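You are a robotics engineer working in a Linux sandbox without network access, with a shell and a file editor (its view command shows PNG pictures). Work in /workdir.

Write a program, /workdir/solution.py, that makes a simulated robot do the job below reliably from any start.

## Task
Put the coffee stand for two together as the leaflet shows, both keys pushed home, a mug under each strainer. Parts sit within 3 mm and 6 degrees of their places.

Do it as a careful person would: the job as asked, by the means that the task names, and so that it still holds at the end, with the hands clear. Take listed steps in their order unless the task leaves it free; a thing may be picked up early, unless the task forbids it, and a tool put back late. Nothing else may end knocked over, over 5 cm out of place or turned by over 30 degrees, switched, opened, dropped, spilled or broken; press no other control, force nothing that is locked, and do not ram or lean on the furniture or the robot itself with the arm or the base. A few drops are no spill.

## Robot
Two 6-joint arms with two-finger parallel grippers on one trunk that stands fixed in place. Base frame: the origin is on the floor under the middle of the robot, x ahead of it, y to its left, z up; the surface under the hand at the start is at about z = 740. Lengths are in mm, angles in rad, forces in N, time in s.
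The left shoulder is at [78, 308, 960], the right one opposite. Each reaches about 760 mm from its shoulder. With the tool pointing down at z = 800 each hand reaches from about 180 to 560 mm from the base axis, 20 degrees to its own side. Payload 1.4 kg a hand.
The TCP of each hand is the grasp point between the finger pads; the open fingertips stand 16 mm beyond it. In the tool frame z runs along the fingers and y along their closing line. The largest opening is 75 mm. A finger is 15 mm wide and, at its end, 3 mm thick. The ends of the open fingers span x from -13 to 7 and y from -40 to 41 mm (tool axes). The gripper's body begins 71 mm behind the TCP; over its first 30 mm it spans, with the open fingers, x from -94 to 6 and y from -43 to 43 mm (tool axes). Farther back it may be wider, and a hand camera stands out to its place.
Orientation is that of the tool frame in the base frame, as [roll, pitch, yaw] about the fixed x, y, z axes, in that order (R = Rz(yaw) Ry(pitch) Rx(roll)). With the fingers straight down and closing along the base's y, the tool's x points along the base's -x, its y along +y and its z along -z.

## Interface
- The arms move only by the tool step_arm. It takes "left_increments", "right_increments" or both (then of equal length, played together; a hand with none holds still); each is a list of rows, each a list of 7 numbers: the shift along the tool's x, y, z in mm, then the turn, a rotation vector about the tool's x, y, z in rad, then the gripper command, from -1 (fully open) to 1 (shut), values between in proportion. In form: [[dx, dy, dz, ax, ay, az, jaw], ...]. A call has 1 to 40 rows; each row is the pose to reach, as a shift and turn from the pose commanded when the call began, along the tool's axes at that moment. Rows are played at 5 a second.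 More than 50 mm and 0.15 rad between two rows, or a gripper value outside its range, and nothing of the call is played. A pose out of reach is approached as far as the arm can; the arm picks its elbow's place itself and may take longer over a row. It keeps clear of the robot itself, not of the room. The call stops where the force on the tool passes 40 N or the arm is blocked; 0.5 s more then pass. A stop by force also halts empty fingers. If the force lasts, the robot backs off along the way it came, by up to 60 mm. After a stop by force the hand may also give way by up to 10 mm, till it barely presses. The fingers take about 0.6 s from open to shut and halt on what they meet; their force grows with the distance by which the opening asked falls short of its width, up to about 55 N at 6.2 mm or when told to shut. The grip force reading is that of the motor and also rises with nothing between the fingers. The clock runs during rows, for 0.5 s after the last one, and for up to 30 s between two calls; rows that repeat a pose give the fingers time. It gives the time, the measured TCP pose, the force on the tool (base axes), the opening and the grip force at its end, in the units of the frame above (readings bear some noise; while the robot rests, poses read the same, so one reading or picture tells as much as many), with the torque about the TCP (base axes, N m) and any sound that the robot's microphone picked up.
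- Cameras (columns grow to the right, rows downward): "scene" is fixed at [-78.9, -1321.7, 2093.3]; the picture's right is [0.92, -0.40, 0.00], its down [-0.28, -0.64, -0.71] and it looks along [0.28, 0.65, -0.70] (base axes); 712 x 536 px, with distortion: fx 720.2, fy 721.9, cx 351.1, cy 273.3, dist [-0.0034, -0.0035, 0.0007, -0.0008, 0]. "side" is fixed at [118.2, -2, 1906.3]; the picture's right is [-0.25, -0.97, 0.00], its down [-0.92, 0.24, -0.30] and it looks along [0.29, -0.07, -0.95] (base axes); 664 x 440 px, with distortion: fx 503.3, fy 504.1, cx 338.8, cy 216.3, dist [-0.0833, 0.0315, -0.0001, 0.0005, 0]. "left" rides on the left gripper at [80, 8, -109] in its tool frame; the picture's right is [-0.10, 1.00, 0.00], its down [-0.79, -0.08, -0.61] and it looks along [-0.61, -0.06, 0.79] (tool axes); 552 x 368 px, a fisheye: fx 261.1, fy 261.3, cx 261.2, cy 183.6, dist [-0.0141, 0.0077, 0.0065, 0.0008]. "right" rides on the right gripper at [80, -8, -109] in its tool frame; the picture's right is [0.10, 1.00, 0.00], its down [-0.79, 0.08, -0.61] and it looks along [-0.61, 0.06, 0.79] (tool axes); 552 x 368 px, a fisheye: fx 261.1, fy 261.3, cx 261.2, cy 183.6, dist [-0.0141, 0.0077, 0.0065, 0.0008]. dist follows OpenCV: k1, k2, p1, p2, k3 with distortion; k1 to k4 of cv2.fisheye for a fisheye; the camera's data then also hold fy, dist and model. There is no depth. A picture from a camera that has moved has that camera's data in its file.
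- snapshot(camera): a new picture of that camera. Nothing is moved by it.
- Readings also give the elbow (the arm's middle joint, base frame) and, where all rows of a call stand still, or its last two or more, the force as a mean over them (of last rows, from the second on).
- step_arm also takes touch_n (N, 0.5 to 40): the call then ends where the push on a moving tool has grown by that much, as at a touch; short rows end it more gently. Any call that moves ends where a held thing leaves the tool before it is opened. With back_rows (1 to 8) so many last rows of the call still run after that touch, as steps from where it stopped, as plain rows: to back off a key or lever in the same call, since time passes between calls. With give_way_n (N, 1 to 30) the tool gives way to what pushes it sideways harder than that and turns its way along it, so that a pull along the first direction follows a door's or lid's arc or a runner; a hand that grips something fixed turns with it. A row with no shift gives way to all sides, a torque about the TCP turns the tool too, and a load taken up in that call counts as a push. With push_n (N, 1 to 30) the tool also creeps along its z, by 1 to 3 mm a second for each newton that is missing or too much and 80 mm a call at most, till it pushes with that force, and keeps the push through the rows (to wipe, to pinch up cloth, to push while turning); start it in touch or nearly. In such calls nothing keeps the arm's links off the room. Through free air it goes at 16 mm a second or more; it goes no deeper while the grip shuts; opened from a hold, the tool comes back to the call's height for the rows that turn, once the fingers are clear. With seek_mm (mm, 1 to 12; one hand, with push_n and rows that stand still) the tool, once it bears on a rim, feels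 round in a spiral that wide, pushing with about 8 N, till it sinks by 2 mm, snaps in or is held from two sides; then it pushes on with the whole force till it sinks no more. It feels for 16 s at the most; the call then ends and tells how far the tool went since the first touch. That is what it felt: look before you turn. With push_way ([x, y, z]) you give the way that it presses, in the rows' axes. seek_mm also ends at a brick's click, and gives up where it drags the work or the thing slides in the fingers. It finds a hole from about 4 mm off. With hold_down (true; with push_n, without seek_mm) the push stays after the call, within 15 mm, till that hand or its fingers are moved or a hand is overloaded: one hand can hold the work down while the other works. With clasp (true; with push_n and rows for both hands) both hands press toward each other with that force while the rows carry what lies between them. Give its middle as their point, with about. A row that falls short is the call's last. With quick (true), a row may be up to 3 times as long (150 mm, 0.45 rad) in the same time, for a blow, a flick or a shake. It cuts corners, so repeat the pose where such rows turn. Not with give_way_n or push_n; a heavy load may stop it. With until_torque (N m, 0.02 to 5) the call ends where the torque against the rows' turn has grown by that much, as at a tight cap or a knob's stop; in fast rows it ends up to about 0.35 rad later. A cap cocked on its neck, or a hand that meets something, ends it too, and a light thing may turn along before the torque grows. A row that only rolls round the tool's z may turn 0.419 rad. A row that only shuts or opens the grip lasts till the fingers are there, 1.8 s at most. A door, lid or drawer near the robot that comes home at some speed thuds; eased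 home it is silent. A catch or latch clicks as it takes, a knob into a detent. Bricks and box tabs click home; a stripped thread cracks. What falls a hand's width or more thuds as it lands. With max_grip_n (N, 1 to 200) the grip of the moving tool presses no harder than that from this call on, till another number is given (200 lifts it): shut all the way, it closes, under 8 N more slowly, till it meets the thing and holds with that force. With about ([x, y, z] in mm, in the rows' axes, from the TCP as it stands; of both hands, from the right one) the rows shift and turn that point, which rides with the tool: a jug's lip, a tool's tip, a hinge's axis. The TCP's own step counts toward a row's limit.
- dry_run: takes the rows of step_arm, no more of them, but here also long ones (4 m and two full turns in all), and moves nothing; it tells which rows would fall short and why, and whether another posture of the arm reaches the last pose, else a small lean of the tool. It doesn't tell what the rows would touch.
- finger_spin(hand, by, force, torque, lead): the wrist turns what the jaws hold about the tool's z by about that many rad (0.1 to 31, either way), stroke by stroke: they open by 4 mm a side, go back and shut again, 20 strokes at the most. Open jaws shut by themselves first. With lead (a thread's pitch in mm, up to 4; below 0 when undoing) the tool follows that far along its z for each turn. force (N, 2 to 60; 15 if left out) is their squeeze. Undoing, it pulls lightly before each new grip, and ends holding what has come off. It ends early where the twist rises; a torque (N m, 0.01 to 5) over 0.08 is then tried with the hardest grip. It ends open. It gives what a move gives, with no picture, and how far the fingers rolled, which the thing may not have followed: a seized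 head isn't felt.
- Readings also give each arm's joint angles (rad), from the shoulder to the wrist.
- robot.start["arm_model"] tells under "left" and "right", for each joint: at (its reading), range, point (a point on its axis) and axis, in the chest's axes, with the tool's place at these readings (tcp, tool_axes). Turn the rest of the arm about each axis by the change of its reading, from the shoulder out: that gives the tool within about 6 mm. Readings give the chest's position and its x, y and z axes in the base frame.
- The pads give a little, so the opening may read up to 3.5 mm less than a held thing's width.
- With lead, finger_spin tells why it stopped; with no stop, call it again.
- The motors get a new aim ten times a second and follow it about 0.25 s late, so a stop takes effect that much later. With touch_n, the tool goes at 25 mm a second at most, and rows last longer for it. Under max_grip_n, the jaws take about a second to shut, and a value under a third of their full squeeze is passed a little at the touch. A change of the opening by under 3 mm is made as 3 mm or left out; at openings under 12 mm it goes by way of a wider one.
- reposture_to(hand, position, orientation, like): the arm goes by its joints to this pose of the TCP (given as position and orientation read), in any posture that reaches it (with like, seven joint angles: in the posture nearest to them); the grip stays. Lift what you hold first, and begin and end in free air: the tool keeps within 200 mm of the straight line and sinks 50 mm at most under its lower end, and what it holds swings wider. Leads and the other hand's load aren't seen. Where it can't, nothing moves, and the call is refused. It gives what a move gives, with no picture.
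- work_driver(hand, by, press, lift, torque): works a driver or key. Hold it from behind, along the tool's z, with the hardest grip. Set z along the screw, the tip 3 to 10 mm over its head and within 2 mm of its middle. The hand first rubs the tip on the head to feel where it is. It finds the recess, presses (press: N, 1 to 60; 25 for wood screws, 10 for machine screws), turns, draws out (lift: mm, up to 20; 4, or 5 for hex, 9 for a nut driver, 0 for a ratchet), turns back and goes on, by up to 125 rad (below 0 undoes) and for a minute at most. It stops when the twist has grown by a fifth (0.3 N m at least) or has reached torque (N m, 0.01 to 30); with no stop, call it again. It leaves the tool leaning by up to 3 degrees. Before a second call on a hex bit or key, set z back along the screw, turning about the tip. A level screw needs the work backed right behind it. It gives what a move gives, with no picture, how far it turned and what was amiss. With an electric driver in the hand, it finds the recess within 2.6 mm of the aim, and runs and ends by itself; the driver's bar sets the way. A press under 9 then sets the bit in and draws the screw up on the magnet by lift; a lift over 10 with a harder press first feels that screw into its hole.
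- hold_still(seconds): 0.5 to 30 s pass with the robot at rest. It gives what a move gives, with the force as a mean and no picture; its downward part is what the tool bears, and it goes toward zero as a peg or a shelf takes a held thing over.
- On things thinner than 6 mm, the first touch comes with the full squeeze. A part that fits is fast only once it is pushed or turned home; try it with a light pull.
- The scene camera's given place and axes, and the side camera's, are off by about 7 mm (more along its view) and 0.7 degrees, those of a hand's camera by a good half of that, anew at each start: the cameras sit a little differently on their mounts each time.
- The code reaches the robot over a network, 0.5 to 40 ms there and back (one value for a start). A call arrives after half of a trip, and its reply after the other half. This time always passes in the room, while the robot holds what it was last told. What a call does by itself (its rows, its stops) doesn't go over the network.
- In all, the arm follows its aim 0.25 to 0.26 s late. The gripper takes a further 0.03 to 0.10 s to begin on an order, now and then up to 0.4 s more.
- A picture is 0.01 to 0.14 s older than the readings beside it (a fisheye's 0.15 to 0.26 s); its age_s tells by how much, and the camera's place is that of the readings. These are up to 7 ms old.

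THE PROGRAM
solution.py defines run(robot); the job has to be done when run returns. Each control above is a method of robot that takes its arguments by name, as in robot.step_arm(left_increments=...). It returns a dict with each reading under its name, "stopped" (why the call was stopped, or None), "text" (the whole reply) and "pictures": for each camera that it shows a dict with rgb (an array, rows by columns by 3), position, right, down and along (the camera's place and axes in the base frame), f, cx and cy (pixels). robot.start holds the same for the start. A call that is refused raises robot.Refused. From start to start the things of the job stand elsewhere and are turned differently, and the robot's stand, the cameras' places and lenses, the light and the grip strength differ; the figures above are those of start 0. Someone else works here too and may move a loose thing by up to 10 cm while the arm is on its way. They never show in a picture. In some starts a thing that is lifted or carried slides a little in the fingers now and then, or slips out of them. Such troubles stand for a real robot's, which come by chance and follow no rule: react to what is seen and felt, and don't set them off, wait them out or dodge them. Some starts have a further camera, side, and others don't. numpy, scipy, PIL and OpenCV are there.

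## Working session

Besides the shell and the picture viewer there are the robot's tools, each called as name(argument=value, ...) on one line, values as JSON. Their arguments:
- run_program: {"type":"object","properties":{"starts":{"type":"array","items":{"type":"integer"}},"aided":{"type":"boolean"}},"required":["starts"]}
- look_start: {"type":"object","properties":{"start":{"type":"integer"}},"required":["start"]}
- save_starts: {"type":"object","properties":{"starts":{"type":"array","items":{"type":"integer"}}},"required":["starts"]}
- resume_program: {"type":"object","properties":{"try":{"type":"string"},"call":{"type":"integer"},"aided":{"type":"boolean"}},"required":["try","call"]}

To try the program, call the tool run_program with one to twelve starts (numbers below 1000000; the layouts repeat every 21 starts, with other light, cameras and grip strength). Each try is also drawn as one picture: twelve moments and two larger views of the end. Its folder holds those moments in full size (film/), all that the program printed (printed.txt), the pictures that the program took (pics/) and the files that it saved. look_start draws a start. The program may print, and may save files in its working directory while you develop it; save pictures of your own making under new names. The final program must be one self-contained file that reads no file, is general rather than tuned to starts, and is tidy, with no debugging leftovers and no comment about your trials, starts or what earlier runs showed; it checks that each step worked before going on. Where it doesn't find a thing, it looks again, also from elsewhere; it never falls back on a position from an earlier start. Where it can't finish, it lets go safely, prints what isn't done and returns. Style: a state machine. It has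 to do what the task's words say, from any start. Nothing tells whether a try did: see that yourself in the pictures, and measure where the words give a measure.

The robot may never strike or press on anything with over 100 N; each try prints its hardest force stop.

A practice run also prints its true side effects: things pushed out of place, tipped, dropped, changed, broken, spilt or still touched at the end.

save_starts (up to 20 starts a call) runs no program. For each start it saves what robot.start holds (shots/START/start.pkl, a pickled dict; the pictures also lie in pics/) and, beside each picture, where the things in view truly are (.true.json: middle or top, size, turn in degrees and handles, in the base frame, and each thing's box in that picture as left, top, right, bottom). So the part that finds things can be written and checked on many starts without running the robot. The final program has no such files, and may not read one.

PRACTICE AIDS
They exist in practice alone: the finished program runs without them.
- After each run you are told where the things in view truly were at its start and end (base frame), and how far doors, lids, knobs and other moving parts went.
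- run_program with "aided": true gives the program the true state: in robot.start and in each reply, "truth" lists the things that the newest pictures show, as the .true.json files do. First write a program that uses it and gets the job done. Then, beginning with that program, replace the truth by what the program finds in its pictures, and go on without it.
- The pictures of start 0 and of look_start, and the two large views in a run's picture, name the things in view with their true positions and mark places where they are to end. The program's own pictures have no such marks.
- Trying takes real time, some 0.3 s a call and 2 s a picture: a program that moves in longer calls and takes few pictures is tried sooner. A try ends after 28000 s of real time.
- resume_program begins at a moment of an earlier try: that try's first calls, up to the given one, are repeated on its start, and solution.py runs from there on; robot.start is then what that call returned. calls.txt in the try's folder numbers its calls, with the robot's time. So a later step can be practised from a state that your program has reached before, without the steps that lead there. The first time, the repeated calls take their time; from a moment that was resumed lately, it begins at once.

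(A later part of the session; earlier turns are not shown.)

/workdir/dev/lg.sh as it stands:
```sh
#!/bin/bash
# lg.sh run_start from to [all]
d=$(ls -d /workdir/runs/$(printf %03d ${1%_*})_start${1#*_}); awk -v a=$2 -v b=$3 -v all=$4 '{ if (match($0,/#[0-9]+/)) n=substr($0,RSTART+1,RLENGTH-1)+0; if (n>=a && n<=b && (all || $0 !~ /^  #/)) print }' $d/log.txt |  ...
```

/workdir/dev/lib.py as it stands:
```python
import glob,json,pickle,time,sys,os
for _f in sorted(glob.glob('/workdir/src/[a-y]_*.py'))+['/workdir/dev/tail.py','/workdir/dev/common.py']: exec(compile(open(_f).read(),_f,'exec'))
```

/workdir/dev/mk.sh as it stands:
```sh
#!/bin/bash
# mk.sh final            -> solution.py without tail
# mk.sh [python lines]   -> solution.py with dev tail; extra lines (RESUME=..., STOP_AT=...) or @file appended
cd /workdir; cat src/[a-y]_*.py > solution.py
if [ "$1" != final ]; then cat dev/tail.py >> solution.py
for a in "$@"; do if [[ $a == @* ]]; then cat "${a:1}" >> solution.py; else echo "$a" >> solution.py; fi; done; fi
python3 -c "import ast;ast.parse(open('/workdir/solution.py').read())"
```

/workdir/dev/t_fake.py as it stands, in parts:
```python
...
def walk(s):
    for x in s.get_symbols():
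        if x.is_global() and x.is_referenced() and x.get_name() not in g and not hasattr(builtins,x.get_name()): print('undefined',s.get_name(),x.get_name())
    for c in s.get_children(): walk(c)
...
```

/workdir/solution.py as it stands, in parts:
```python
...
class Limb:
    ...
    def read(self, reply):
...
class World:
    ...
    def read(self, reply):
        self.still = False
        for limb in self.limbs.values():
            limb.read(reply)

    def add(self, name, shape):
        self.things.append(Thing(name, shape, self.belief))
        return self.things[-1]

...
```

```bash
cd /workdir; export OMP_NUM_THREADS=1; for s in 1208 1229 1271 1334 1355; do n=$(grep -m1 "STATE.*carry" runs/029_start$s/log.txt | sed -E 's/STATE #([0-9]+).*/\1/'); echo == $s; W=110 dev/lg.sh 29_$s $((n-6)) $((n+2)) all | grep -v "^LOOK\|STATE\|PLAN\|n1 d\[0. 0. 0.\]" | head -9; done; awk 'length>120{print FILENAME": "FNR}' src/*.py; cp -r src src_bak12
```

```text
== 1208
 #78 136.3 l n2 d[-3.9 0.6 -0.4] p[716.5 -46.4 803.7] F[4.8 -2.4 -2.] g29.3 0.0 
 #79 137.2 l n2 d[1. -0.6 0.] p[715.9 -47.2 802.2] F[1.4 -1.1 0.] g29.3 0.2 
 #80 138.6 l n3 d[0. 0. 0.] p[713.9 -48.4 803.6] F[-3.4 1.1 1.3] g6.8 59.9 {'max_grip_n': 200} 
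 #81 139.3 l n1 d[-5.2 2.7 -6.5] p[713.4 -45.3 804.8] F[3.5 -2.9 -1.4] g6.7 59.7 
 #82 140.2 l n1 d[-9. 2.5 -9.5] p[710.9 -41.3 821.2] F[11.3 -6.4 -3.2] g6.8 60.1 
 #83 140.9 l n1 d[-3.5 1.3 -7.] p[705.8 -35.6 823.] F[14.2 -6.7 -4.] g6.8 59.8 
 #84 141.6 l n1 d[-8.1 1.3 -6.5] p[702.9 -33.3 833.1] F[13.5 -6.6 -2.9] g6.8 60.9 
 crest held in base [-377. 70.3 31.3 0.8 1.1 88.9] sd [2.54 0.87 0.77 0.77 0.88 0.66] off grasp [-0.2 -0.4 -7.
 TRUTH [-374.8 72.1 63.] yaw 87.0 tilt 0 est-truth [-1.6 -1.7 0.3]
== 1229
 #68 122.7 l n2 d[-5.3 1.6 -0.5] p[716.3 -47. 800.7] F[0. 0.5 0.2] g29.4 0.1 
 #69 123.6 l n2 d[-1.5 0.3 -0.1] p[717.5 -49. 806.5] F[11.2 -6. -3.9] g29.4 0.0 
 #70 125.0 l n3 d[0. 0. 0.] p[715.4 -50.2 804.9] F[1. 0.2 -0.1] g7.4 60.3 {'max_grip_n': 200} 
 #71 125.7 l n1 d[-5.4 2.6 -6.7] p[714.7 -46.7 806.1] F[20. -9.8 -8.6] g7.2 60.6 
 #72 126.4 l n1 d[-9.5 2.2 -9.3] p[708.4 -41.4 816.9] F[12.9 -6.4 -3.5] g6.8 60.2 
 #73 127.4 l n1 d[-8.2 2. -6.4] p[707.3 -38.3 829.7] F[-11.8 5.4 1.4] g6.8 59.9 
 #74 128.1 l n1 d[-4.6 1. -6.2] p[705.2 -36.4 837.3] F[14.2 -6.9 -3.7] g6.7 59.9 
 crest held in base [-380. 72.8 35.9 1.9 5.1 -89.5] sd [2.66 0.68 0.82 0.79 0.94 0.58] off grasp [-3.9 0.1 -6.
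 TRUTH [-376.9 72.8 68.] yaw 90.0 tilt 4 est-truth [-1.9 -2.5 -0.2]
== 1271
 #71 127.5 l n1 d[-7.4 2.3 -7.8] p[713.6 -43.4 801.5] F[20.3 -11.1 -10.8] g7.8 59.9 
 #72 128.2 l n1 d[-10.3 1.5 -9.6] p[710.7 -40.6 804.5] F[27.1 -15.1 -15.3] g7.0 59.7 
 #73 129.1 l n2 d[-12.5 1.7 -10.2] p[703.9 -34.9 834.2] F[11.9 -5.9 -4.7] g6.7 60.5 
 #74 129.9 l n1 d[1.5 0.6 -0.8] p[700.5 -36.8 840.9] F[13. -6.2 -3.2] g6.7 59.3 
 #75 130.8 l n2 d[6.9 2.9 3.3] p[704.4 -34. 840.1] F[6.3 -3.6 -1.1] g6.7 59.7 
 #76 131.9 l n2 d[6.6 -0.3 2.5] p[704. -35.6 834.6] F[-1.2 0.2 0.8] g6.7 60.1 
 #77 132.9 l n2 d[3.2 0.7 0.5] p[706. -31.7 832.6] F[6.7 -3.7 0.1] g6.7 59.7 
 crest held in base [-382.5 72.1 37.6 6.1 -0.8 88.7] sd [3.16 0.68 1.04 0.8 1. 0.6] off grasp [0.8 -0.5 -3.8 -
 TRUTH [-379.7 78.5 70.] yaw 90.0 tilt 5 est-truth [-0.9 -8.8 -0.6]
== 1334
 #69 121.7 l n2 d[-4.3 1.6 -0.9] p[713.6 -45. 798.3] F[-8.4 4.5 3.3] g29.4 0.1 
 #70 122.6 l n2 d[2.6 0. 0.4] p[713.6 -43.8 796.] F[-9.5 5.2 3.1] g29.4 0.0 
 #71 124.0 l n3 d[0. 0. 0.] p[713.7 -46.7 796.9] F[6.7 -3.9 -0.2] g7.6 59.9 {'max_grip_n': 200} 
 #72 124.7 l n1 d[-5.2 2.8 -6.5] p[708.7 -44.9 791.6] F[4.3 -2.5 -1.3] g7.0 59.6 
 #73 125.8 l n2 d[-13.5 5.7 -9.5] p[709.9 -39.7 802.4] F[19.5 -10.9 -10.9] g6.8 59.7 
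 #74 126.7 l n2 d[-11.4 2.6 -10.] p[707.6 -32.5 830.7] F[-9.8 4.3 1.] g6.8 59.5 
 #75 127.5 l n1 d[1. -1. -2.8] p[703.3 -31.8 831.5] F[11.9 -5.1 -2.5] g6.8 59.9 
 crest held in base [-377.8 70.2 35.3 2.3 1.8 87.4] sd [2.71 0.69 0.89 0.78 0.95 0.66] off grasp [-1.8 -0.3 -5
 TRUTH [-374.1 75.7 67.] yaw 86.0 tilt 2 est-truth [-2.2 -5.6 0.3]
== 1355
 #73 125.8 l n2 d[-3. 1.1 -0.3] p[718.8 -49.5 806.8] F[-4.2 1.1 1.8] g29.2 0.1 
 #74 126.8 l n2 d[3.6 -0.7 -0.1] p[716.2 -47.6 798.5] F[7.7 -4.6 -4.3] g29.2 0.0 
 #75 128.1 l n3 d[0. 0. 0.] p[714.8 -48.6 797.3] F[2.8 -1.2 0.1] g7.8 60.2 {'max_grip_n': 200} 
 #76 128.8 l n1 d[-5.3 2.4 -6.5] p[712.8 -45.1 795.3] F[-0.4 0. -1.2] g7.4 60.1 
 #77 129.7 l n2 d[-11.6 2.4 -9.4] p[708.1 -41.4 801.9] F[14.7 -7.3 -8.4] g7.1 60.2 
 #78 130.6 l n2 d[-12.6 2.7 -8.7] p[707. -40. 836.2] F[-12.1 5.1 2.1] g6.9 60.0 
 #79 131.3 l n1 d[5.3 1.7 -3.4] p[704.6 -33.4 829.8] F[10.6 -4.7 -2.9] g6.9 59.7 
 crest held in base [-382.3 73.8 36.8 5.9 -2.1 91.7] sd [2.59 0.67 0.82 0.79 0.9 0.59] off grasp [3.9 0. -4.9 
 TRUTH [-379. 73.5 70.] yaw 91.0 tilt 6 est-truth [-1.9 -2.5 -1.3]
```

```bash
cd /workdir; export OMP_NUM_THREADS=1; (timeout 500 python3 dev/t_dry.py 11 3 > tmp/d1.txt 2>&1 &); timeout 500 python3 dev/t_dry.py 6 14 > tmp/d2.txt 2>&1; sleep 20; tail -n 8 tmp/d1.txt tmp/d2.txt | cut -c1-220
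```

```text
==> tmp/d1.txt <==
11 62s 680c 173l  dish:r70(3) dish:r70(2) mug:r56(2) mug:r56(2) inspect key:r24(24) set_down post:r50(8) set_down post:r50(2) post:l50(12) hand_over board:r40(4) key:r18(3) drive key:l18(8) set_down key:r18(3) drive insp
3 28s 731c 178l  dish:r70(2) dish:r4(9) mug:l56(2) mug:r56(2) inspect board:r65(15) set_down post:l50(7) set_down post:l50(2) post:l50(8) set_down post:l50(3) board:r40(5) key:l18(3) drive key:l18(11) set_down key:r24(6)

==> tmp/d2.txt <==
6 41s 610c 162l  dish:l70(2) dish:l70(3) mug:l56(2) mug:l4(6) inspect post:l50(5) post:l50(9) set_down post:l50(4) board:l40(3) key:l24(8) drive key:l24(6) drive inspect crest:l8(3) strainer:l14(8) set_down strainer:l14(
14 36s 699c 170l  dish:r70(2) dish:r70(3) mug:r56(2) mug:r56(6) set_down mug:l56(2) inspect post:l50(4) post:l50(7) set_down post:r50(3) board:l18(5) key:l24(8) drive key:l18(9) set_down key:r18(3) drive inspect crest:l8
```

```bash
cd /workdir
dev/mk.sh final; wc solution.py; sed -n 1,28p solution.py; python3 - <<'EOF'
import ast,re,collections
src=open('/workdir/solution.py').read();t=ast.parse(src)
names=collections.Counter(re.findall(r'[A-Za-z_]\w*',src))
defs=set()
for n in ast.walk(t):
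    if isinstance(n,(ast.FunctionDef,ast.ClassDef)): defs.add(n.name)
    if isinstance(n,ast.Name) and isinstance(n.ctx,ast.Store): defs.add(n.id)
    if isinstance(n,ast.Attribute) and isinstance(n.ctx,ast.Store): defs.add(n.attr)
    if isinstance(n,(ast.Import,ast.ImportFrom)):
        for a in n.names: defs.add((a.asname or a.name).split('.')[0])
    if isinstance(n,ast.arg): defs.add(n.arg)
print('used once:',[d for d in defs if names[d]<2])
import builtins
loads={n.id for n in ast.walk(t) if isinstance(n,ast.Name) and isinstance(n.ctx,ast.Load)}
print('undefined:',[l for l in loads if l not in defs and not hasattr(builtins,l)])
print(re.findall(r'.*(?:open\(|truth|debug|TODO|layout|trial|start \d).*',src))
EOF
grep -n "print(" solution.py | cut -c1-150
```

```text
  2627  15647 136395 solution.py
"""Puts the coffee stand for two together, in the order that its leaflet shows.

The parts are known by their shapes. Their outlines are fitted to the pictures, and a Kalman filter draws from
these fits where the parts are and how far the arms and cameras are off their readings. A planner picks the
grasps, with a set-down or a hand-over where one grasp can't take a part to its place. A state machine carries
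the plan out and checks every step. Lengths are in mm; poses are 4 x 4 matrices, often in stacks.
"""
import itertools
from dataclasses import dataclass, replace
from functools import cached_property, partial

import cv2
import numpy as np
from scipy.sparse.csgraph import dijkstra
from scipy.spatial import ConvexHull
from scipy.spatial.distance import cdist
from scipy.spatial.transform import Rotation

HANDS = ("left", "right")
OTHER = {"left": "right", "right": "left"}
TABLE = 740.0
X, Y, Z = 0, 1, 2
DOWN = np.array([0, 0, -1.0])
RANDOM = np.random.default_rng(0)


# ---------------------------------------------------------------------------------------------------- poses

used once: ['__add__']
undefined: ['trouble']
['        """Takes in a measurement of rows @ (truth - mean), in information form, that is no surer than floor."""', '        self.ease_open(12)', '    def ease_open(self, by):', '            self.arms[limb.hand].ease_open(7)', '    def reopen(self):']
1997:                print("Trouble:", trouble)
2087:                print("No view:", trouble)
2314:        print("Not found:", ", ".join(thing.name for thing in world.missing()))
2597:                print(f"Not done: a {seat.kind.name} is {distance:.0f} mm and {angle:.0f} degrees from its place.")
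2613:                print("Trouble:", trouble)
2614:        print("Not done:", ", ".join(seat.kind.name for seat in self.open_seats()))
```

run_program(starts=[85,86,87,88,89,90,91,92,93,94,95,96])

```text
start 85: the program ran to its end; ended at 1598 s after 1326 calls; force stops 0; side effects: none; picture: runs/030_start85/film.png
truly, at the start (base frame, mm): stand post middle [519.0, 263.0, 749.0], turned -179.0 degrees; wooden key middle [488.0, 538.0, 750.0], turned 64.0 degrees; drip dish middle [325.0, -220.0, 748.0], turned 137.0 degrees; blue enamel mug middle [644.0, -220.0, 771.0], turned -149.0 degrees; strainer cone middle [412.0, -399.0, 812.0], turned 0.0 degrees; stand post middle [542.0, 349.0, 749.0], turned -172.0 degrees; wooden key middle [283.0, 318.0, 750.0], turned -36.0 degrees; drip dish middle [484.0, -170.0, 748.0], turned -81.0 degrees; blue enamel mug middle [516.0, -258.0, 771.0], turned 4.0 degrees; strainer cone middle [508.0, -399.0, 812.0], turned 0.0 degrees; top board middle [623.0, 55.0, 759.0], turned 93.0 degrees; painted crest middle [530.0, 430.0, 776.0], turned 0.0 degrees; stand base middle [445.0, 50.0, 756.0], turned -90.0 degrees
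truly, at the end (base frame, mm): stand post middle [445.0, -75.0, 870.0], turned 90.0 degrees; wooden key middle [445.0, 175.0, 972.0], turned -90.0 degrees; drip dish middle [445.0, -5.0, 776.0], turned -74.0 degrees; blue enamel mug middle [435.0, 106.0, 803.0], turned -179.0 degrees; strainer cone middle [422.0, 106.0, 937.0], turned -90.0 degrees; stand post middle [445.0, 175.0, 870.0], turned 90.0 degrees; wooden key middle [446.0, -75.0, 972.0], turned 90.0 degrees; drip dish middle [447.0, 106.0, 776.0], turned -36.0 degrees; blue enamel mug middle [435.0, -6.0, 803.0], turned -180.0 degrees; strainer cone middle [421.0, -6.0, 937.0], turned -90.0 degrees; top board middle [445.0, 50.0, 955.0], turned -90.0 degrees; painted crest middle [488.0, 50.0, 982.0], turned -90.0 degrees

start 86: the program ran to its end; ended at 1601 s after 1363 calls; force stops 0; side effects: none; picture: runs/030_start86/film.png
truly, at the start (base frame, mm): stand post middle [436.0, 216.0, 749.0], turned -178.0 degrees; wooden key middle [454.0, 353.0, 750.0], turned -141.0 degrees; drip dish middle [325.0, -103.0, 748.0], turned 62.0 degrees; blue enamel mug middle [333.0, -265.0, 771.0], turned -178.0 degrees; strainer cone middle [462.0, -449.0, 812.0], turned 0.0 degrees; stand post middle [613.0, 305.0, 749.0], turned 173.0 degrees; wooden key middle [562.0, 443.0, 750.0], turned 16.0 degrees; drip dish middle [534.0, -300.0, 748.0], turned -22.0 degrees; blue enamel mug middle [324.0, -392.0, 771.0], turned -151.0 degrees; strainer cone middle [558.0, -449.0, 812.0], turned 0.0 degrees; top board middle [650.0, 0.0, 759.0], turned -90.0 degrees; painted crest middle [580.0, 380.0, 776.0], turned 0.0 degrees
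truly, at the end (base frame, mm): stand post middle [495.0, 125.0, 870.0], turned -90.0 degrees; wooden key middle [496.0, 125.0, 972.0], turned -90.0 degrees; drip dish middle [496.0, -55.0, 776.0], turned -147.0 degrees; blue enamel mug middle [483.0, -56.0, 803.0], turned -178.0 degrees; strainer cone middle [471.0, -55.0, 937.0], turned -88.0 degrees; stand post middle [495.0, -125.0, 870.0], turned 90.0 degrees; wooden key middle [495.0, -125.0, 972.0], turned 89.0 degrees; drip dish middle [496.0, 57.0, 776.0], turned 70.0 degrees; blue enamel mug middle [484.0, 58.0, 803.0], turned -179.0 degrees; strainer cone middle [471.0, 56.0, 937.0], turned -90.0 degrees; top board middle [495.0, 0.0, 955.0], turned -90.0 degrees; painted crest middle [538.0, 0.0, 982.0], turned -88.0 degrees

start 87: the program ran to its end; ended at 1543 s after 1335 calls; force stops 0; side effects: none; picture: runs/030_start87/film.png
truly, at the start (base frame, mm): stand post middle [557.0, 112.0, 749.0], turned 177.0 degrees; wooden key middle [385.0, 314.0, 750.0], turned 119.0 degrees; drip dish middle [701.0, -475.0, 748.0], turned -107.0 degrees; blue enamel mug middle [318.0, -225.0, 771.0], turned 85.0 degrees; strainer cone middle [462.0, -549.0, 812.0], turned 0.0 degrees; stand post middle [554.0, 192.0, 749.0], turned -178.0 degrees; wooden key middle [559.0, 373.0, 750.0], turned 67.0 degrees; drip dish middle [555.0, -390.0, 748.0], turned -44.0 degrees; blue enamel mug middle [701.0, -319.0, 771.0], turned 160.0 degrees; strainer cone middle [558.0, -549.0, 812.0], turned 0.0 degrees; top board middle [650.0, -100.0, 759.0], turned -90.0 degrees; painted crest middle [580.0, 280.0, 776.0], turned 0.0 degrees
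truly, at the end (base frame, mm): stand post middle [495.0, -225.0, 870.0], turned -90.0 degrees; wooden key middle [495.0, 25.0, 972.0], turned -89.0 degrees; drip dish middle [496.0, -45.0, 776.0], turned -92.0 degrees; blue enamel mug middle [485.0, -44.0, 803.0], turned -179.0 degrees; strainer cone middle [471.0, -155.0, 937.0], turned -90.0 degrees; stand post middle [495.0, 25.0, 870.0], turned -89.0 degrees; wooden key middle [495.0, -225.0, 972.0], turned 90.0 degrees; drip dish middle [496.0, -156.0, 776.0], turned -13.0 degrees; blue enamel mug middle [485.0, -156.0, 803.0], turned 179.0 degrees; strainer cone middle [471.0, -44.0, 937.0], turned -90.0 degrees; top board middle [495.0, -100.0, 955.0], turned -90.0 degrees; painted crest middle [537.0, -100.0, 982.0], turned -89.0 degrees

start 88: the program ran to its end; ended at 1657 s after 1371 calls; force stops 0; side effects: none; picture: runs/030_start88/film.png
truly, at the start (base frame, mm): stand post middle [512.0, -49.0, 749.0], turned -180.0 degrees; wooden key middle [628.0, 72.0, 750.0], turned -145.0 degrees; drip dish middle [447.0, -522.0, 748.0], turned -96.0 degrees; blue enamel mug middle [646.0, -517.0, 771.0], turned -130.0 degrees; strainer cone middle [412.0, -699.0, 812.0], turned 0.0 degrees; stand post middle [441.0, 74.0, 749.0], turned 177.0 degrees; wooden key middle [477.0, 179.0, 750.0], turned 179.0 degrees; drip dish middle [194.0, -470.0, 748.0], turned 10.0 degrees; blue enamel mug middle [276.0, -329.0, 771.0], turned -8.0 degrees; strainer cone middle [508.0, -699.0, 812.0], turned 0.0 degrees; top board middle [597.0, -250.0, 759.0], turned -90.0 degrees; painted crest middle [530.0, 130.0, 776.0], turned 0.0 degrees; stand base middle [445.0, -250.0, 756.0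], turned -90.0 degrees
truly, at the end (base frame, mm): stand post middle [445.0, -375.0, 870.0], turned -91.0 degrees; wooden key middle [445.0, -376.0, 972.0], turned 89.0 degrees; drip dish middle [445.0, -194.0, 776.0], turned -62.0 degrees; blue enamel mug middle [436.0, -305.0, 803.0], turned 180.0 degrees; strainer cone middle [420.0, -306.0, 937.0], turned -90.0 degrees; stand post middle [445.0, -125.0, 870.0], turned -90.0 degrees; wooden key middle [445.0, -124.0, 972.0], turned -90.0 degrees; drip dish middle [445.0, -307.0, 776.0], turned -153.0 degrees; blue enamel mug middle [434.0, -193.0, 803.0], turned 179.0 degrees; strainer cone middle [421.0, -194.0, 937.0], turned -90.0 degrees; top board middle [445.0, -250.0, 955.0], turned -90.0 degrees; painted crest middle [487.0, -250.0, 982.0], turned 90.0 degrees; stand base middle [445.0, -250.0, 756.0], turned -90.0 degrees

start 89: the program ran to its end; ended at 1742 s after 1415 calls; force stops 0; side effects: none; picture: runs/030_start89/film.png
truly, at the start (base frame, mm): stand post middle [436.0, 7.0, 749.0], turned -180.0 degrees; wooden key middle [412.0, 218.0, 750.0], turned -22.0 degrees; drip dish middle [262.0, -550.0, 748.0], turned 18.0 degrees; blue enamel mug middle [260.0, -245.0, 771.0], turned -40.0 degrees; strainer cone middle [462.0, -649.0, 812.0], turned 0.0 degrees; stand post middle [491.0, 107.0, 749.0], turned 174.0 degrees; wooden key middle [501.0, 238.0, 750.0], turned -130.0 degrees; drip dish middle [349.0, -407.0, 748.0], turned -64.0 degrees; blue enamel mug middle [687.0, -493.0, 771.0], turned 77.0 degrees; strainer cone middle [558.0, -649.0, 812.0], turned 0.0 degrees; top board middle [665.0, -218.0, 759.0], turned 83.0 degrees; painted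 crest middle [580.0, 180.0, 776.0], turned 0.0 degrees; stand base middle [495.0, -200.0, 756.0], turned -90.0 degrees
truly, at the end (base frame, mm): stand post middle [495.0, -325.0, 870.0], turned -91.0 degrees; wooden key middle [496.0, -74.0, 972.0], turned -90.0 degrees; drip dish middle [495.0, -144.0, 776.0], turned -118.0 degrees; blue enamel mug middle [483.0, -256.0, 803.0], turned 178.0 degrees; strainer cone middle [472.0, -256.0, 937.0], turned -91.0 degrees; stand post middle [495.0, -75.0, 870.0], turned -90.0 degrees; wooden key middle [495.0, -325.0, 972.0], turned 89.0 degrees; drip dish middle [495.0, -255.0, 776.0], turned 114.0 degrees; blue enamel mug middle [485.0, -143.0, 803.0], turned 180.0 degrees; strainer cone middle [472.0, -144.0, 937.0], turned -90.0 degrees; top board middle [495.0, -200.0, 955.0], turned -90.0 degrees; painted crest middle [538.0, -200.0, 982.0], turned -90.0 degrees
Trouble: the crest has shifted in the fingers

start 90: the program ran to its end; ended at 1478 s after 1216 calls; force stops 0; side effects: none; picture: runs/030_start90/film.png
truly, at the start (base frame, mm): stand post middle [296.0, 674.0, 749.0], turned -138.0 degrees; wooden key middle [102.0, 855.0, 750.0], turned 10.0 degrees; drip dish middle [303.0, 286.0, 748.0], turned 50.0 degrees; blue enamel mug middle [495.0, 169.0, 771.0], turned 39.0 degrees; strainer cone middle [680.0, 115.0, 812.0], turned 45.0 degrees; stand post middle [184.0, 697.0, 749.0], turned -140.0 degrees; wooden key middle [210.0, 383.0, 750.0], turned 158.0 degrees; drip dish middle [596.0, 325.0, 748.0], turned -85.0 degrees; blue enamel mug middle [722.0, 394.0, 771.0], turned 91.0 degrees; strainer cone middle [747.0, 183.0, 812.0], turned 45.0 degrees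; top board middle [495.0, 566.0, 759.0], turned -45.0 degrees; painted crest middle [177.0, 785.0, 776.0], turned 45.0 degrees; stand base middle [385.0, 456.0, 756.0], turned -45.0 degrees
truly, at the end (base frame, mm): stand post middle [297.0, 544.0, 870.0], turned -45.0 degrees; wooden key middle [297.0, 544.0, 972.0], turned -45.0 degrees; drip dish middle [346.0, 495.0, 776.0], turned 48.0 degrees; blue enamel mug middle [338.0, 488.0, 803.0], turned -134.0 degrees; strainer cone middle [409.0, 398.0, 937.0], turned -47.0 degrees; stand post middle [474.0, 368.0, 870.0], turned -45.0 degrees; wooden key middle [474.0, 367.0, 972.0], turned 135.0 degrees; drip dish middle [425.0, 418.0, 776.0], turned -24.0 degrees; blue enamel mug middle [417.0, 409.0, 803.0], turned -134.0 degrees; strainer cone middle [329.0, 478.0, 937.0], turned -45.0 degrees; top board middle [386.0, 456.0, 955.0], turned -45.0 degrees; painted crest middle [416.0, 485.0, 982.0], turned -46.0 degrees; stand base middle [385.0, 456.0, 756.0], turned -45.0 degrees

start 91: the program ran to its end; ended at 1745 s after 1534 calls; force stops 0; side effects: none; picture: runs/030_start91/film.png
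truly, at the start (base frame, mm): stand post middle [509.0, 314.0, 749.0], turned -174.0 degrees; wooden key middle [427.0, 576.0, 750.0], turned -141.0 degrees; drip dish middle [297.0, 18.0, 748.0], turned -111.0 degrees; blue enamel mug middle [574.0, -170.0, 771.0], turned -88.0 degrees; strainer cone middle [412.0, -349.0, 812.0], turned 0.0 degrees; stand post middle [441.0, 406.0, 749.0], turned 177.0 degrees; wooden key middle [330.0, 279.0, 750.0], turned 91.0 degrees; drip dish middle [292.0, -233.0, 748.0], turned 159.0 degrees; blue enamel mug middle [686.0, -210.0, 771.0], turned -47.0 degrees; strainer cone middle [508.0, -349.0, 812.0], turned 0.0 degrees; top board middle [600.0, 100.0, 759.0], turned -90.0 degrees; painted crest middle [530.0, 480.0, 776.0], turned 0.0 degrees; stand base middle [445.0, 100.0, 756.0], turned -90.0 degrees
truly, at the end (base frame, mm): stand post middle [445.0, 224.0, 870.0], turned 90.0 degrees; wooden key middle [446.0, 224.0, 972.0], turned -90.0 degrees; drip dish middle [445.0, 156.0, 776.0], turned -81.0 degrees; blue enamel mug middle [434.0, 45.0, 803.0], turned 180.0 degrees; strainer cone middle [421.0, 43.0, 937.0], turned -90.0 degrees; stand post middle [445.0, -26.0, 870.0], turned -90.0 degrees; wooden key middle [445.0, -27.0, 972.0], turned 90.0 degrees; drip dish middle [446.0, 43.0, 776.0], turned -140.0 degrees; blue enamel mug middle [435.0, 155.0, 803.0], turned -179.0 degrees; strainer cone middle [421.0, 156.0, 937.0], turned -89.0 degrees; top board middle [445.0, 99.0, 955.0], turned -90.0 degrees; painted crest middle [487.0, 99.0, 982.0], turned -88.0 degrees
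Trouble: the key doesn't go into its seat
Trouble: the strainer isn't where it was

start 92: the program ran to its end; ended at 1573 s after 1284 calls; force stops 0; side effects: none; picture: runs/030_start92/film.png
truly, at the start (base frame, mm): stand post middle [447.0, -25.0, 749.0], turned -180.0 degrees; wooden key middle [293.0, 59.0, 750.0], turned -128.0 degrees; drip dish middle [271.0, -410.0, 748.0], turned -4.0 degrees; blue enamel mug middle [275.0, -290.0, 771.0], turned -5.0 degrees; strainer cone middle [412.0, -699.0, 812.0], turned 0.0 degrees; stand post middle [463.0, 50.0, 749.0], turned 177.0 degrees; wooden key middle [332.0, 180.0, 750.0], turned 109.0 degrees; drip dish middle [605.0, -554.0, 748.0], turned 92.0 degrees; blue enamel mug middle [314.0, -556.0, 771.0], turned -49.0 degrees; strainer cone middle [508.0, -699.0, 812.0], turned 0.0 degrees; top board middle [600.0, -250.0, 759.0], turned -90.0 degrees; painted crest middle [530.0, 130.0, 776.0], turned 0.0 degrees; stand base middle [445.0, -250.0, 756.0], turned -90.0 degrees
truly, at the end (base frame, mm): stand post middle [445.0, -375.0, 870.0], turned -90.0 degrees; wooden key middle [445.0, -125.0, 972.0], turned -89.0 degrees; drip dish middle [445.0, -306.0, 776.0], turned 157.0 degrees; blue enamel mug middle [434.0, -193.0, 803.0], turned 178.0 degrees; strainer cone middle [422.0, -307.0, 937.0], turned -90.0 degrees; stand post middle [445.0, -125.0, 870.0], turned -89.0 degrees; wooden key middle [446.0, -376.0, 972.0], turned 90.0 degrees; drip dish middle [446.0, -195.0, 776.0], turned 92.0 degrees; blue enamel mug middle [434.0, -306.0, 803.0], turned 179.0 degrees; strainer cone middle [421.0, -195.0, 937.0], turned -90.0 degrees; top board middle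 [445.0, -251.0, 955.0], turned -90.0 degrees; painted crest middle [487.0, -251.0, 982.0], turned 90.0 degrees; stand base middle [445.0, -250.0, 756.0], turned -90.0 degrees
Trouble: the dish has left the fingers

start 93: the program ran to its end; ended at 1484 s after 1226 calls; force stops 0; side effects: none; picture: runs/030_start93/film.png
truly, at the start (base frame, mm): stand post middle [437.0, 268.0, 749.0], turned 179.0 degrees; wooden key middle [296.0, 336.0, 750.0], turned 120.0 degrees; drip dish middle [296.0, 34.0, 748.0], turned -34.0 degrees; blue enamel mug middle [662.0, -270.0, 771.0], turned 51.0 degrees; strainer cone middle [412.0, -399.0, 812.0], turned 0.0 degrees; stand post middle [469.0, 360.0, 749.0], turned -179.0 degrees; wooden key middle [390.0, 437.0, 750.0], turned 83.0 degrees; drip dish middle [228.0, -172.0, 748.0], turned -104.0 degrees; blue enamel mug middle [544.0, -229.0, 771.0], turned -83.0 degrees; strainer cone middle [508.0, -399.0, 812.0], turned 0.0 degrees; top board middle [616.0, 58.0, 759.0], turned 78.0 degrees; painted crest middle [530.0, 430.0, 776.0], turned 0.0 degrees; stand base middle [445.0, 50.0, 756.0], turned -90.0 degrees
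truly, at the end (base frame, mm): stand post middle [445.0, 175.0, 870.0], turned -89.0 degrees; wooden key middle [445.0, -76.0, 972.0], turned 90.0 degrees; drip dish middle [445.0, 106.0, 776.0], turned -17.0 degrees; blue enamel mug middle [435.0, 107.0, 803.0], turned 180.0 degrees; strainer cone middle [422.0, 106.0, 937.0], turned -90.0 degrees; stand post middle [445.0, -75.0, 870.0], turned 89.0 degrees; wooden key middle [445.0, 175.0, 972.0], turned -89.0 degrees; drip dish middle [446.0, -6.0, 776.0], turned 134.0 degrees; blue enamel mug middle [434.0, -5.0, 803.0], turned 180.0 degrees; strainer cone middle [422.0, -6.0, 937.0], turned -90.0 degrees; top board middle [446.0, 50.0, 955.0], turned -90.0 degrees; painted crest middle [488.0, 50.0, 982.0], turned -90.0 degrees

start 94: the program ran to its end; ended at 1577 s after 1362 calls; force stops 0; side effects: none; picture: runs/030_start94/film.png
truly, at the start (base frame, mm): stand post middle [468.0, 169.0, 749.0], turned -175.0 degrees; wooden key middle [444.0, 372.0, 750.0], turned 65.0 degrees; drip dish middle [613.0, -288.0, 748.0], turned -31.0 degrees; blue enamel mug middle [256.0, -382.0, 771.0], turned -157.0 degrees; strainer cone middle [462.0, -499.0, 812.0], turned 0.0 degrees; stand post middle [574.0, 264.0, 749.0], turned 174.0 degrees; wooden key middle [355.0, 262.0, 750.0], turned 172.0 degrees; drip dish middle [706.0, -454.0, 748.0], turned -64.0 degrees; blue enamel mug middle [430.0, -314.0, 771.0], turned 156.0 degrees; strainer cone middle [558.0, -499.0, 812.0], turned 0.0 degrees; top board middle [650.0, -50.0, 759.0], turned -90.0 degrees; painted crest middle [580.0, 330.0, 776.0], turned 0.0 degrees; stand base middle [495.0, -50.0, 756.0], turned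 -90.0 degrees
truly, at the end (base frame, mm): stand post middle [495.0, 75.0, 870.0], turned -89.0 degrees; wooden key middle [495.0, -176.0, 972.0], turned 90.0 degrees; drip dish middle [496.0, -106.0, 776.0], turned 1.0 degrees; blue enamel mug middle [484.0, -107.0, 803.0], turned -178.0 degrees; strainer cone middle [470.0, 4.0, 937.0], turned -90.0 degrees; stand post middle [495.0, -175.0, 870.0], turned 90.0 degrees; wooden key middle [495.0, 75.0, 972.0], turned -89.0 degrees; drip dish middle [496.0, 6.0, 776.0], turned -9.0 degrees; blue enamel mug middle [484.0, 5.0, 803.0], turned -180.0 degrees; strainer cone middle [471.0, -105.0, 937.0], turned -90.0 degrees; top board middle [495.0, -50.0, 955.0], turned -90.0 degrees; painted crest middle [537.0, -50.0, 982.0], turned -89.0 degrees
Trouble: the mug isn't where it was

start 95: the program ran to its end; ended at 1782 s after 1405 calls; force stops 1, the hardest at 41 N; side effects: none; picture: runs/030_start95/film.png
truly, at the start (base frame, mm): stand post middle [553.0, -103.0, 749.0], turned 138.0 degrees; wooden key middle [760.0, -332.0, 750.0], turned -50.0 degrees; drip dish middle [343.0, -150.0, 748.0], turned 43.0 degrees; blue enamel mug middle [336.0, -661.0, 771.0], turned 52.0 degrees; strainer cone middle [80.0, -573.0, 812.0], turned -45.0 degrees; stand post middle [652.0, -69.0, 749.0], turned 127.0 degrees; wooden key middle [492.0, 124.0, 750.0], turned -50.0 degrees; drip dish middle [202.0, -174.0, 748.0], turned -32.0 degrees; blue enamel mug middle [202.0, -487.0, 771.0], turned -161.0 degrees; strainer cone middle [148.0, -641.0, 812.0], turned -45.0 degrees; top board middle [512.0, -420.0, 759.0], turned -139.0 degrees; painted crest middle [750.0, -71.0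, 776.0], turned -45.0 degrees; stand base middle [421.0, -279.0, 756.0], turned -135.0 degrees
truly, at the end (base frame, mm): stand post middle [510.0, -191.0, 870.0], turned 45.0 degrees; wooden key middle [332.0, -368.0, 972.0], turned 45.0 degrees; drip dish middle [461.0, -240.0, 776.0], turned 13.0 degrees; blue enamel mug middle [454.0, -231.0, 803.0], turned 136.0 degrees; strainer cone middle [444.0, -223.0, 937.0], turned -135.0 degrees; stand post middle [333.0, -368.0, 870.0], turned 45.0 degrees; wooden key middle [510.0, -190.0, 972.0], turned -135.0 degrees; drip dish middle [382.0, -319.0, 776.0], turned -137.0 degrees; blue enamel mug middle [374.0, -311.0, 803.0], turned 135.0 degrees; strainer cone middle [365.0, -301.0, 937.0], turned -134.0 degrees; top board middle [421.0, -280.0, 955.0], turned -135.0 degrees; painted crest middle [452.0, -309.0, 982.0], turned -135.0 degrees; stand base middle [421.0, -279.0, 756.0], turned -135.0 degrees
Trouble: the dish has shifted in the fingers
Trouble: the dish isn't where it was
Trouble: the mug isn't where it was
Trouble: the right arm was stopped

start 96: the program ran to its end; ended at 1641 s after 1406 calls; force stops 0; side effects: none; picture: runs/030_start96/film.png
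truly, at the start (base frame, mm): stand post middle [500.0, 224.0, 749.0], turned -179.0 degrees; wooden key middle [279.0, 328.0, 750.0], turned -104.0 degrees; drip dish middle [437.0, -261.0, 748.0], turned -174.0 degrees; blue enamel mug middle [720.0, -273.0, 771.0], turned -55.0 degrees; strainer cone middle [412.0, -449.0, 812.0], turned 0.0 degrees; stand post middle [504.0, 316.0, 749.0], turned 180.0 degrees; wooden key middle [649.0, 254.0, 750.0], turned 96.0 degrees; drip dish middle [289.0, -165.0, 748.0], turned -32.0 degrees; blue enamel mug middle [588.0, -260.0, 771.0], turned 97.0 degrees; strainer cone middle [508.0, -449.0, 812.0], turned 0.0 degrees; top board middle [600.0, 0.0, 759.0], turned -90.0 degrees; painted crest middle [530.0, 380.0, 776.0], turned 0.0 degrees; stand base middle [445.0, 0.0, 756.0], turned -90.0 degrees
truly, at the end (base frame, mm): stand post middle [445.0, 124.0, 870.0], turned -90.0 degrees; wooden key middle [445.0, 124.0, 972.0], turned -90.0 degrees; drip dish middle [445.0, 56.0, 776.0], turned 34.0 degrees; blue enamel mug middle [433.0, -57.0, 803.0], turned 177.0 degrees; strainer cone middle [420.0, -57.0, 937.0], turned -91.0 degrees; stand post middle [445.0, -125.0, 870.0], turned -90.0 degrees; wooden key middle [445.0, -126.0, 972.0], turned 90.0 degrees; drip dish middle [445.0, -55.0, 776.0], turned 13.0 degrees; blue enamel mug middle [434.0, 57.0, 803.0], turned -179.0 degrees; strainer cone middle [422.0, 56.0, 937.0], turned -90.0 degrees; top board middle [445.0, -1.0, 955.0], turned -90.0 degrees; painted crest middle [487.0, -1.0, 982.0], turned -92.0 degrees
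Trouble: the fingers don't hold the dish
Trouble: the mug sits badly
```

```bash
cd /workdir; ls runs/030_start92 runs/030_start92/film | head -30; cmp solution.py <(cat src/[a-y]_*.py) && cp solution.py tmp/final_030.py; head -5 runs/030_start92/calls.txt | cut -c1-200; for s in 85 86 87 88 89 90 91 92 93 94 95 96; do echo "== $s"; grep -i -E "stop|thud|left the|sound|crack" runs/030_start$s/calls.txt | cut -c1-220 | head -6; done
```

```text
runs/030_start92:
calls.txt
film
film.png
pics
printed.txt
solution.py

runs/030_start92/film:
00_0s.png
01_48s.png
02_103s.png
03_148s.png
04_236s.png
05_370s.png
06_570s.png
07_742s.png
08_913s.png
09_1069s.png
10_1318s.png
11_1573s.png
1 3.8 s step_arm
2 6.6 s step_arm
3 6.6 s snapshot
4 14.6 s snapshot
5 19.8 s step_arm
== 85
== 86
== 87
== 88
== 89
== 90
== 91
== 92
== 93
== 94
== 95
== 96
```

```bash
cd /workdir; cat > tmp/meas.py <<'EOF'
import numpy as np
# base (x, y, yaw); posts, keys, dishes, mugs, strainers, board, crest as (x, y, yaw), from the run's true end places
R={
85:((445,50,-90),[(445,-75,90),(445,175,90)],[(445,175,-90),(446,-75,90)],[(445,-5,0),(447,106,0)],[(435,106,-179),(435,-6,180)],[(422,106,-90),(421,-6,-90)],[(445,50,-90)],[(488,50,-90)]),
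86:((495,0,-90),[(495,125,-90),(495,-125,90)],[(496,125,-90),(495,-125,89)],[(496,-55,0),(496,57,0)],[(483,-56,-178),(484,58,-179)],[(471,-55,-88),(471,56,-90)],[(495,0,-90)],[(538,0,-88)]),
87:((495,-100,-90),[(495,-225,-90),(495,25,-89)],[(495,25,-89),(495,-225,90)],[(496,-45,0),(496,-156,0)],[(485,-44,-179),(485,-156,179)],[(471,-155,-90),(471,-44,-90)],[(495,-100,-90)],[(537,-100,-89)]),
88:((445,-250,-90),[(445,-375,-91),(445,-125,-90)],[(445,-376,89),(445,-124,-90)],[(445,-194,0),(445,-307,0)],[(436,-305,180),(434,-193,179)],[(420,-306,-90),(421,-194,-90)],[(445,-250,-90)],[(487,-250,90)]),
89:((495,-200,-90),[(495,-325,-91),(495,-75,-90)],[(496,-74,-90),(495,-325,89)],[(495,-144,0),(495,-255,0)],[(483,-256,178),(485,-143,180)],[(472,-256,-91),(472,-144,-90)],[(495,-200,-90)],[(538,-200,-90)]),
90:((385,456,-45),[(297,544,-45),(474,368,-45)],[(297,544,-45),(474,367,135)],[(346,495,0),(425,418,0)],[(338,488,-134),(417,409,-134)],[(409,398,-47),(329,478,-45)],[(386,456,-45)],[(416,485,-46)]),
91:((445,100,-90),[(445,224,90),(445,-26,-90)],[(446,224,-90),(445,-27,90)],[(445,156,0),(446,43,0)],[(434,45,180),(435,155,-179)],[(421,43,-90),(421,156,-89)],[(445,99,-90)],[(487,99,-88)]),
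92:((445,-250,-90),[(445,-375,-90),(445,-125,-89)],[(445,-125,-89),(446,-376,90)],[(445,-306,0),(446,-195,0)],[(434,-193,178),(434,-306,179)],[(422,-307,-90),(421,-195,-90)],[(445,-251,-90)],[(487,-251,90)]),
93:((445,50,-90),[(445,175,-89),(445,-75,89)],[(445,-76,90),(445,175,-89)],[(445,106,0),(446,-6,0)],[(435,107,180),(434,-5,180)],[(422,106,-90),(422,-6,-90)],[(446,50,-90)],[(488,50,-90)]),
94:((495,-50,-90),[(495,75,-89),(495,-175,90)],[(495,-176,90),(495,75,-89)],[(496,-106,0),(496,6,0)],[(484,-107,-178),(484,5,180)],[(470,4,-90),(471,-105,-90)],[(495,-50,-90)],[(537,-50,-89)]),
95:((421,-279,-135),[(510,-191,45),(333,-368,45)],[(332,-368,45),(510,-190,-135)],[(461,-240,0),(382,-319,0)],[(454,-231,136),(374,-311,135)],[(444,-223,-135),(365,-301,-134)],[(421,-280,-135)],[(452,-309,-135)]),
96:((445,0,-90),[(445,124,-90),(445,-125,-90)],[(445,124,-90),(445,-126,90)],[(445,56,0),(445,-55,0)],[(433,-57,177),(434,57,-179)],[(420,-57,-91),(422,56,-90)],[(445,-1,-90)],[(487,-1,-92)])}
K=[('post',125,0,0,180),('key',125,0,0,180),('dish',56,0,0,0),('mug',56,-11,-90,360),('strainer',56,-24,0,360),('board',0,0,0,360),('crest',0,42,0,180)]
for s,(b,*G) in R.items():
    a=np.radians(b[2]);M=np.array([[np.cos(a),np.sin(a)],[-np.sin(a),np.cos(a)]]);o=[]
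    for (n,x,y,t,p),g in zip(K,G):
        d=max(np.hypot(abs(q[0])-x,q[1]-y) for q in [M@(np.array(e[:2])-b[:2]) for e in g])
        e=max(abs((e[2]-b[2]-t+p/2)%p-p/2) for e in g) if p else 0
        o.append(f'{n} {d:.1f}/{e:.0f}')
    print(s,'  '.join(o))
EOF
python3 tmp/meas.py
```

```text
85 post 0.0/0  key 1.0/0  dish 2.0/0  mug 1.0/1  strainer 1.0/0  board 0.0/0  crest 1.0/0
86 post 0.0/0  key 1.0/1  dish 1.4/0  mug 2.0/2  strainer 1.0/2  board 0.0/0  crest 1.0/2
87 post 0.0/1  key 0.0/1  dish 1.4/0  mug 1.0/1  strainer 1.0/0  board 0.0/0  crest 0.0/1
88 post 0.0/1  key 1.0/1  dish 1.0/0  mug 2.2/1  strainer 1.0/0  board 0.0/0  crest 0.0/0
89 post 0.0/1  key 1.4/1  dish 1.0/0  mug 1.4/2  strainer 1.0/1  board 0.0/0  crest 1.0/0
90 post 0.7/0  key 0.9/0  dish 1.6/0  mug 0.4/1  strainer 2.0/2  board 1.0/0  crest 1.5/1
91 post 1.0/0  key 2.0/0  dish 1.4/0  mug 1.4/1  strainer 1.0/1  board 1.0/0  crest 1.0/2
92 post 0.0/1  key 1.4/1  dish 1.4/0  mug 1.0/2  strainer 1.4/0  board 1.0/0  crest 1.0/0
93 post 0.0/1  key 1.0/1  dish 1.0/0  mug 1.4/0  strainer 1.0/0  board 1.0/0  crest 1.0/0
94 post 0.0/1  key 1.0/1  dish 1.0/0  mug 1.0/2  strainer 2.2/0  board 0.0/0  crest 0.0/1
95 post 0.7/0  key 0.9/0  dish 0.7/0  mug 1.3/1  strainer 0.8/1  board 1.0/0  crest 1.3/0
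96 post 1.0/0  key 1.0/0  dish 1.0/0  mug 1.4/3  strainer 1.4/1  board 1.0/0  crest 1.0/2
```

View /workdir/runs/030_start95/film.png

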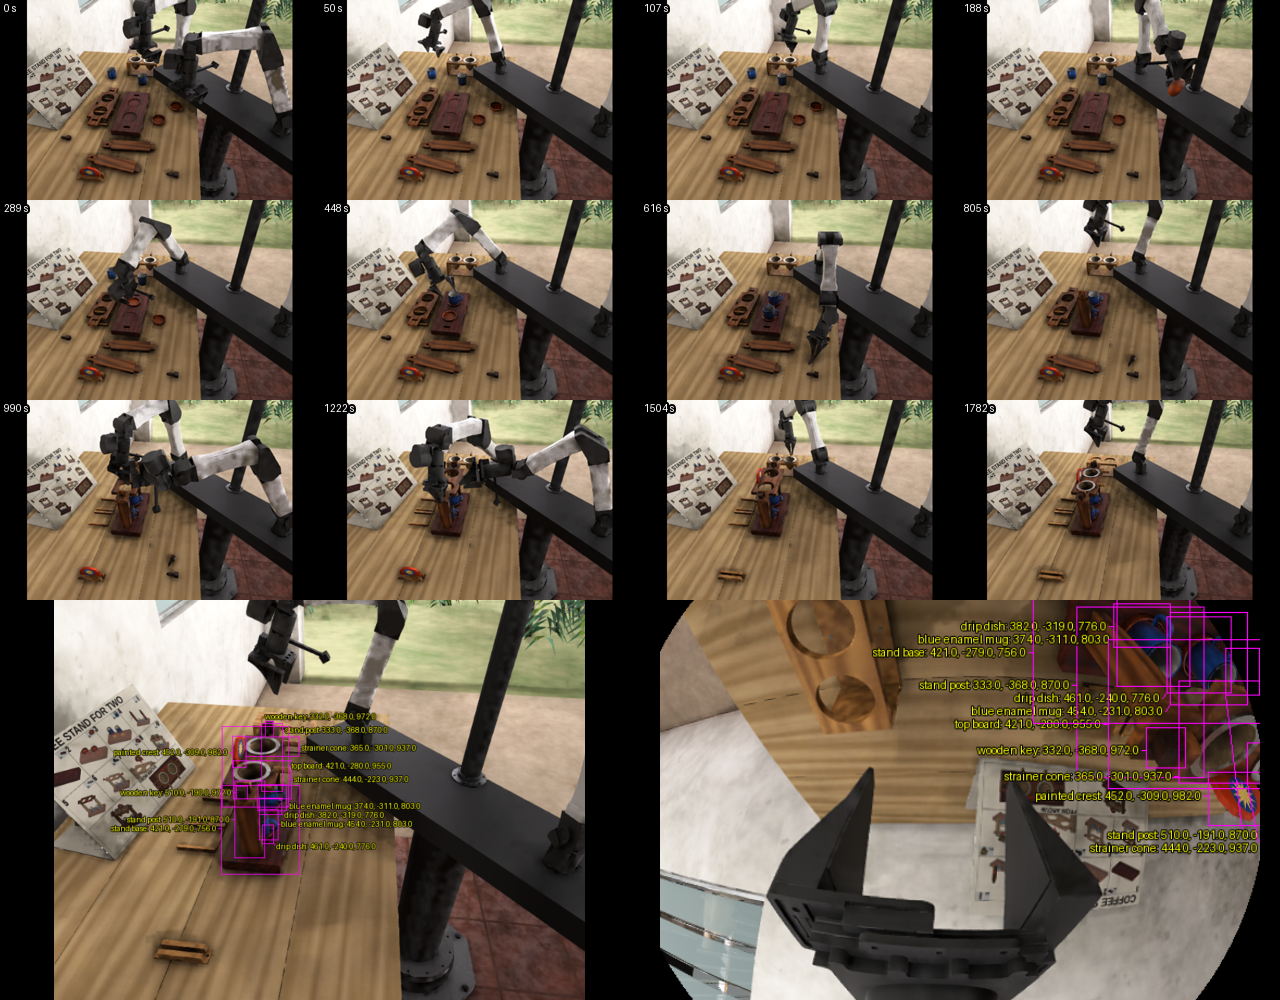

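```bash
cd /workdir; for d in runs/*_start{11,32,53,74}; do [ -f $d/log.txt ] && { echo "== $d"; grep -B2 -E "^!! (stopped|.*force)" $d/log.txt | grep -v "held thing" | cut -c1-170 | head -8; }; done; ls runs/030_start92/pics | wc -l; ls runs/030_start92/pics | grep png | head -60 | tr '\n' ' '; cat runs/030_start92/pics/$(ls runs/030_start92/pics | grep json | sed -n 20p) | cut -c1-400
```

```text
== runs/013_start11
== runs/026_start74
STATE #496 t=610 real=898 set_down post
  #497 613.9 r n14 d[125.8 -73.  -49.5] p[476.1 -45.8 818.6] F[ 0.9 -0.3  0.1] g0.0 45.1  
--
STATE #1102 t=1349 real=1792 bring crest
  #1103 1352.6 r n14 d[-134.4   64.3  -67.4] p[740.2 -72.2 961.3] F[-0.3  0.1 -1. ] g0.0 46.2  
--
STATE #1141 t=1412 real=1855 carry crest
  #1142 1413.1 r n1 d[0. 0. 0.] p[722.7 -79.6 816.4] F[ 8.7  6.9 -1.3] g7.6 59.5  
386
000_left.png 000_right.png 000_scene.png 000_side.png 004_side.png 005_scene.png 009_left.png 013_left.png 018_right.png 022_right.png 027_right.png 033_left.png 040_right.png 046_left.png 051_right.png 053_side.png 057_right.png 073_right.png 076_side.png 081_right.png 084_side.png 087_right.png 1027_right.png 1031_right.png 104_right.png 1055_right.png 1059_right.png 1065_left.png 1072_right.png 1073_left.png 1096_right.png 1097_left.png 1105_right.png 1106_left.png 110_right.png 1128_right.png 1129_left.png 1137_right.png 1138_left.png 1162_right.png 1163_left.png 1172_right.png 1178_right.png 1181_side.png 1185_right.png 1207_right.png 1211_right.png 123_right.png 1240_right.png 1244_right.png 1266_right.png 1271_right.png 1274_left.png 1282_right.png 1283_left.png 1302_right.png 1303_left.png 1312_right.png 1317_right.png 1320_side.png {"position": [176.7, -461.2, 929.6], "right": [-0.036, 0.9774, 0.2081], "down": [0.5732, -0.1504, 0.8056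], "along": [0.8187, 0.1483, -0.5548], "f": 261.1, "cx": 261.2, "cy": 183.6, "fy": 261.3, "dist": [-0.0141, 0.0077, 0.0065, 0.0008], "model": "fisheye", "age_s": 0.178}
```

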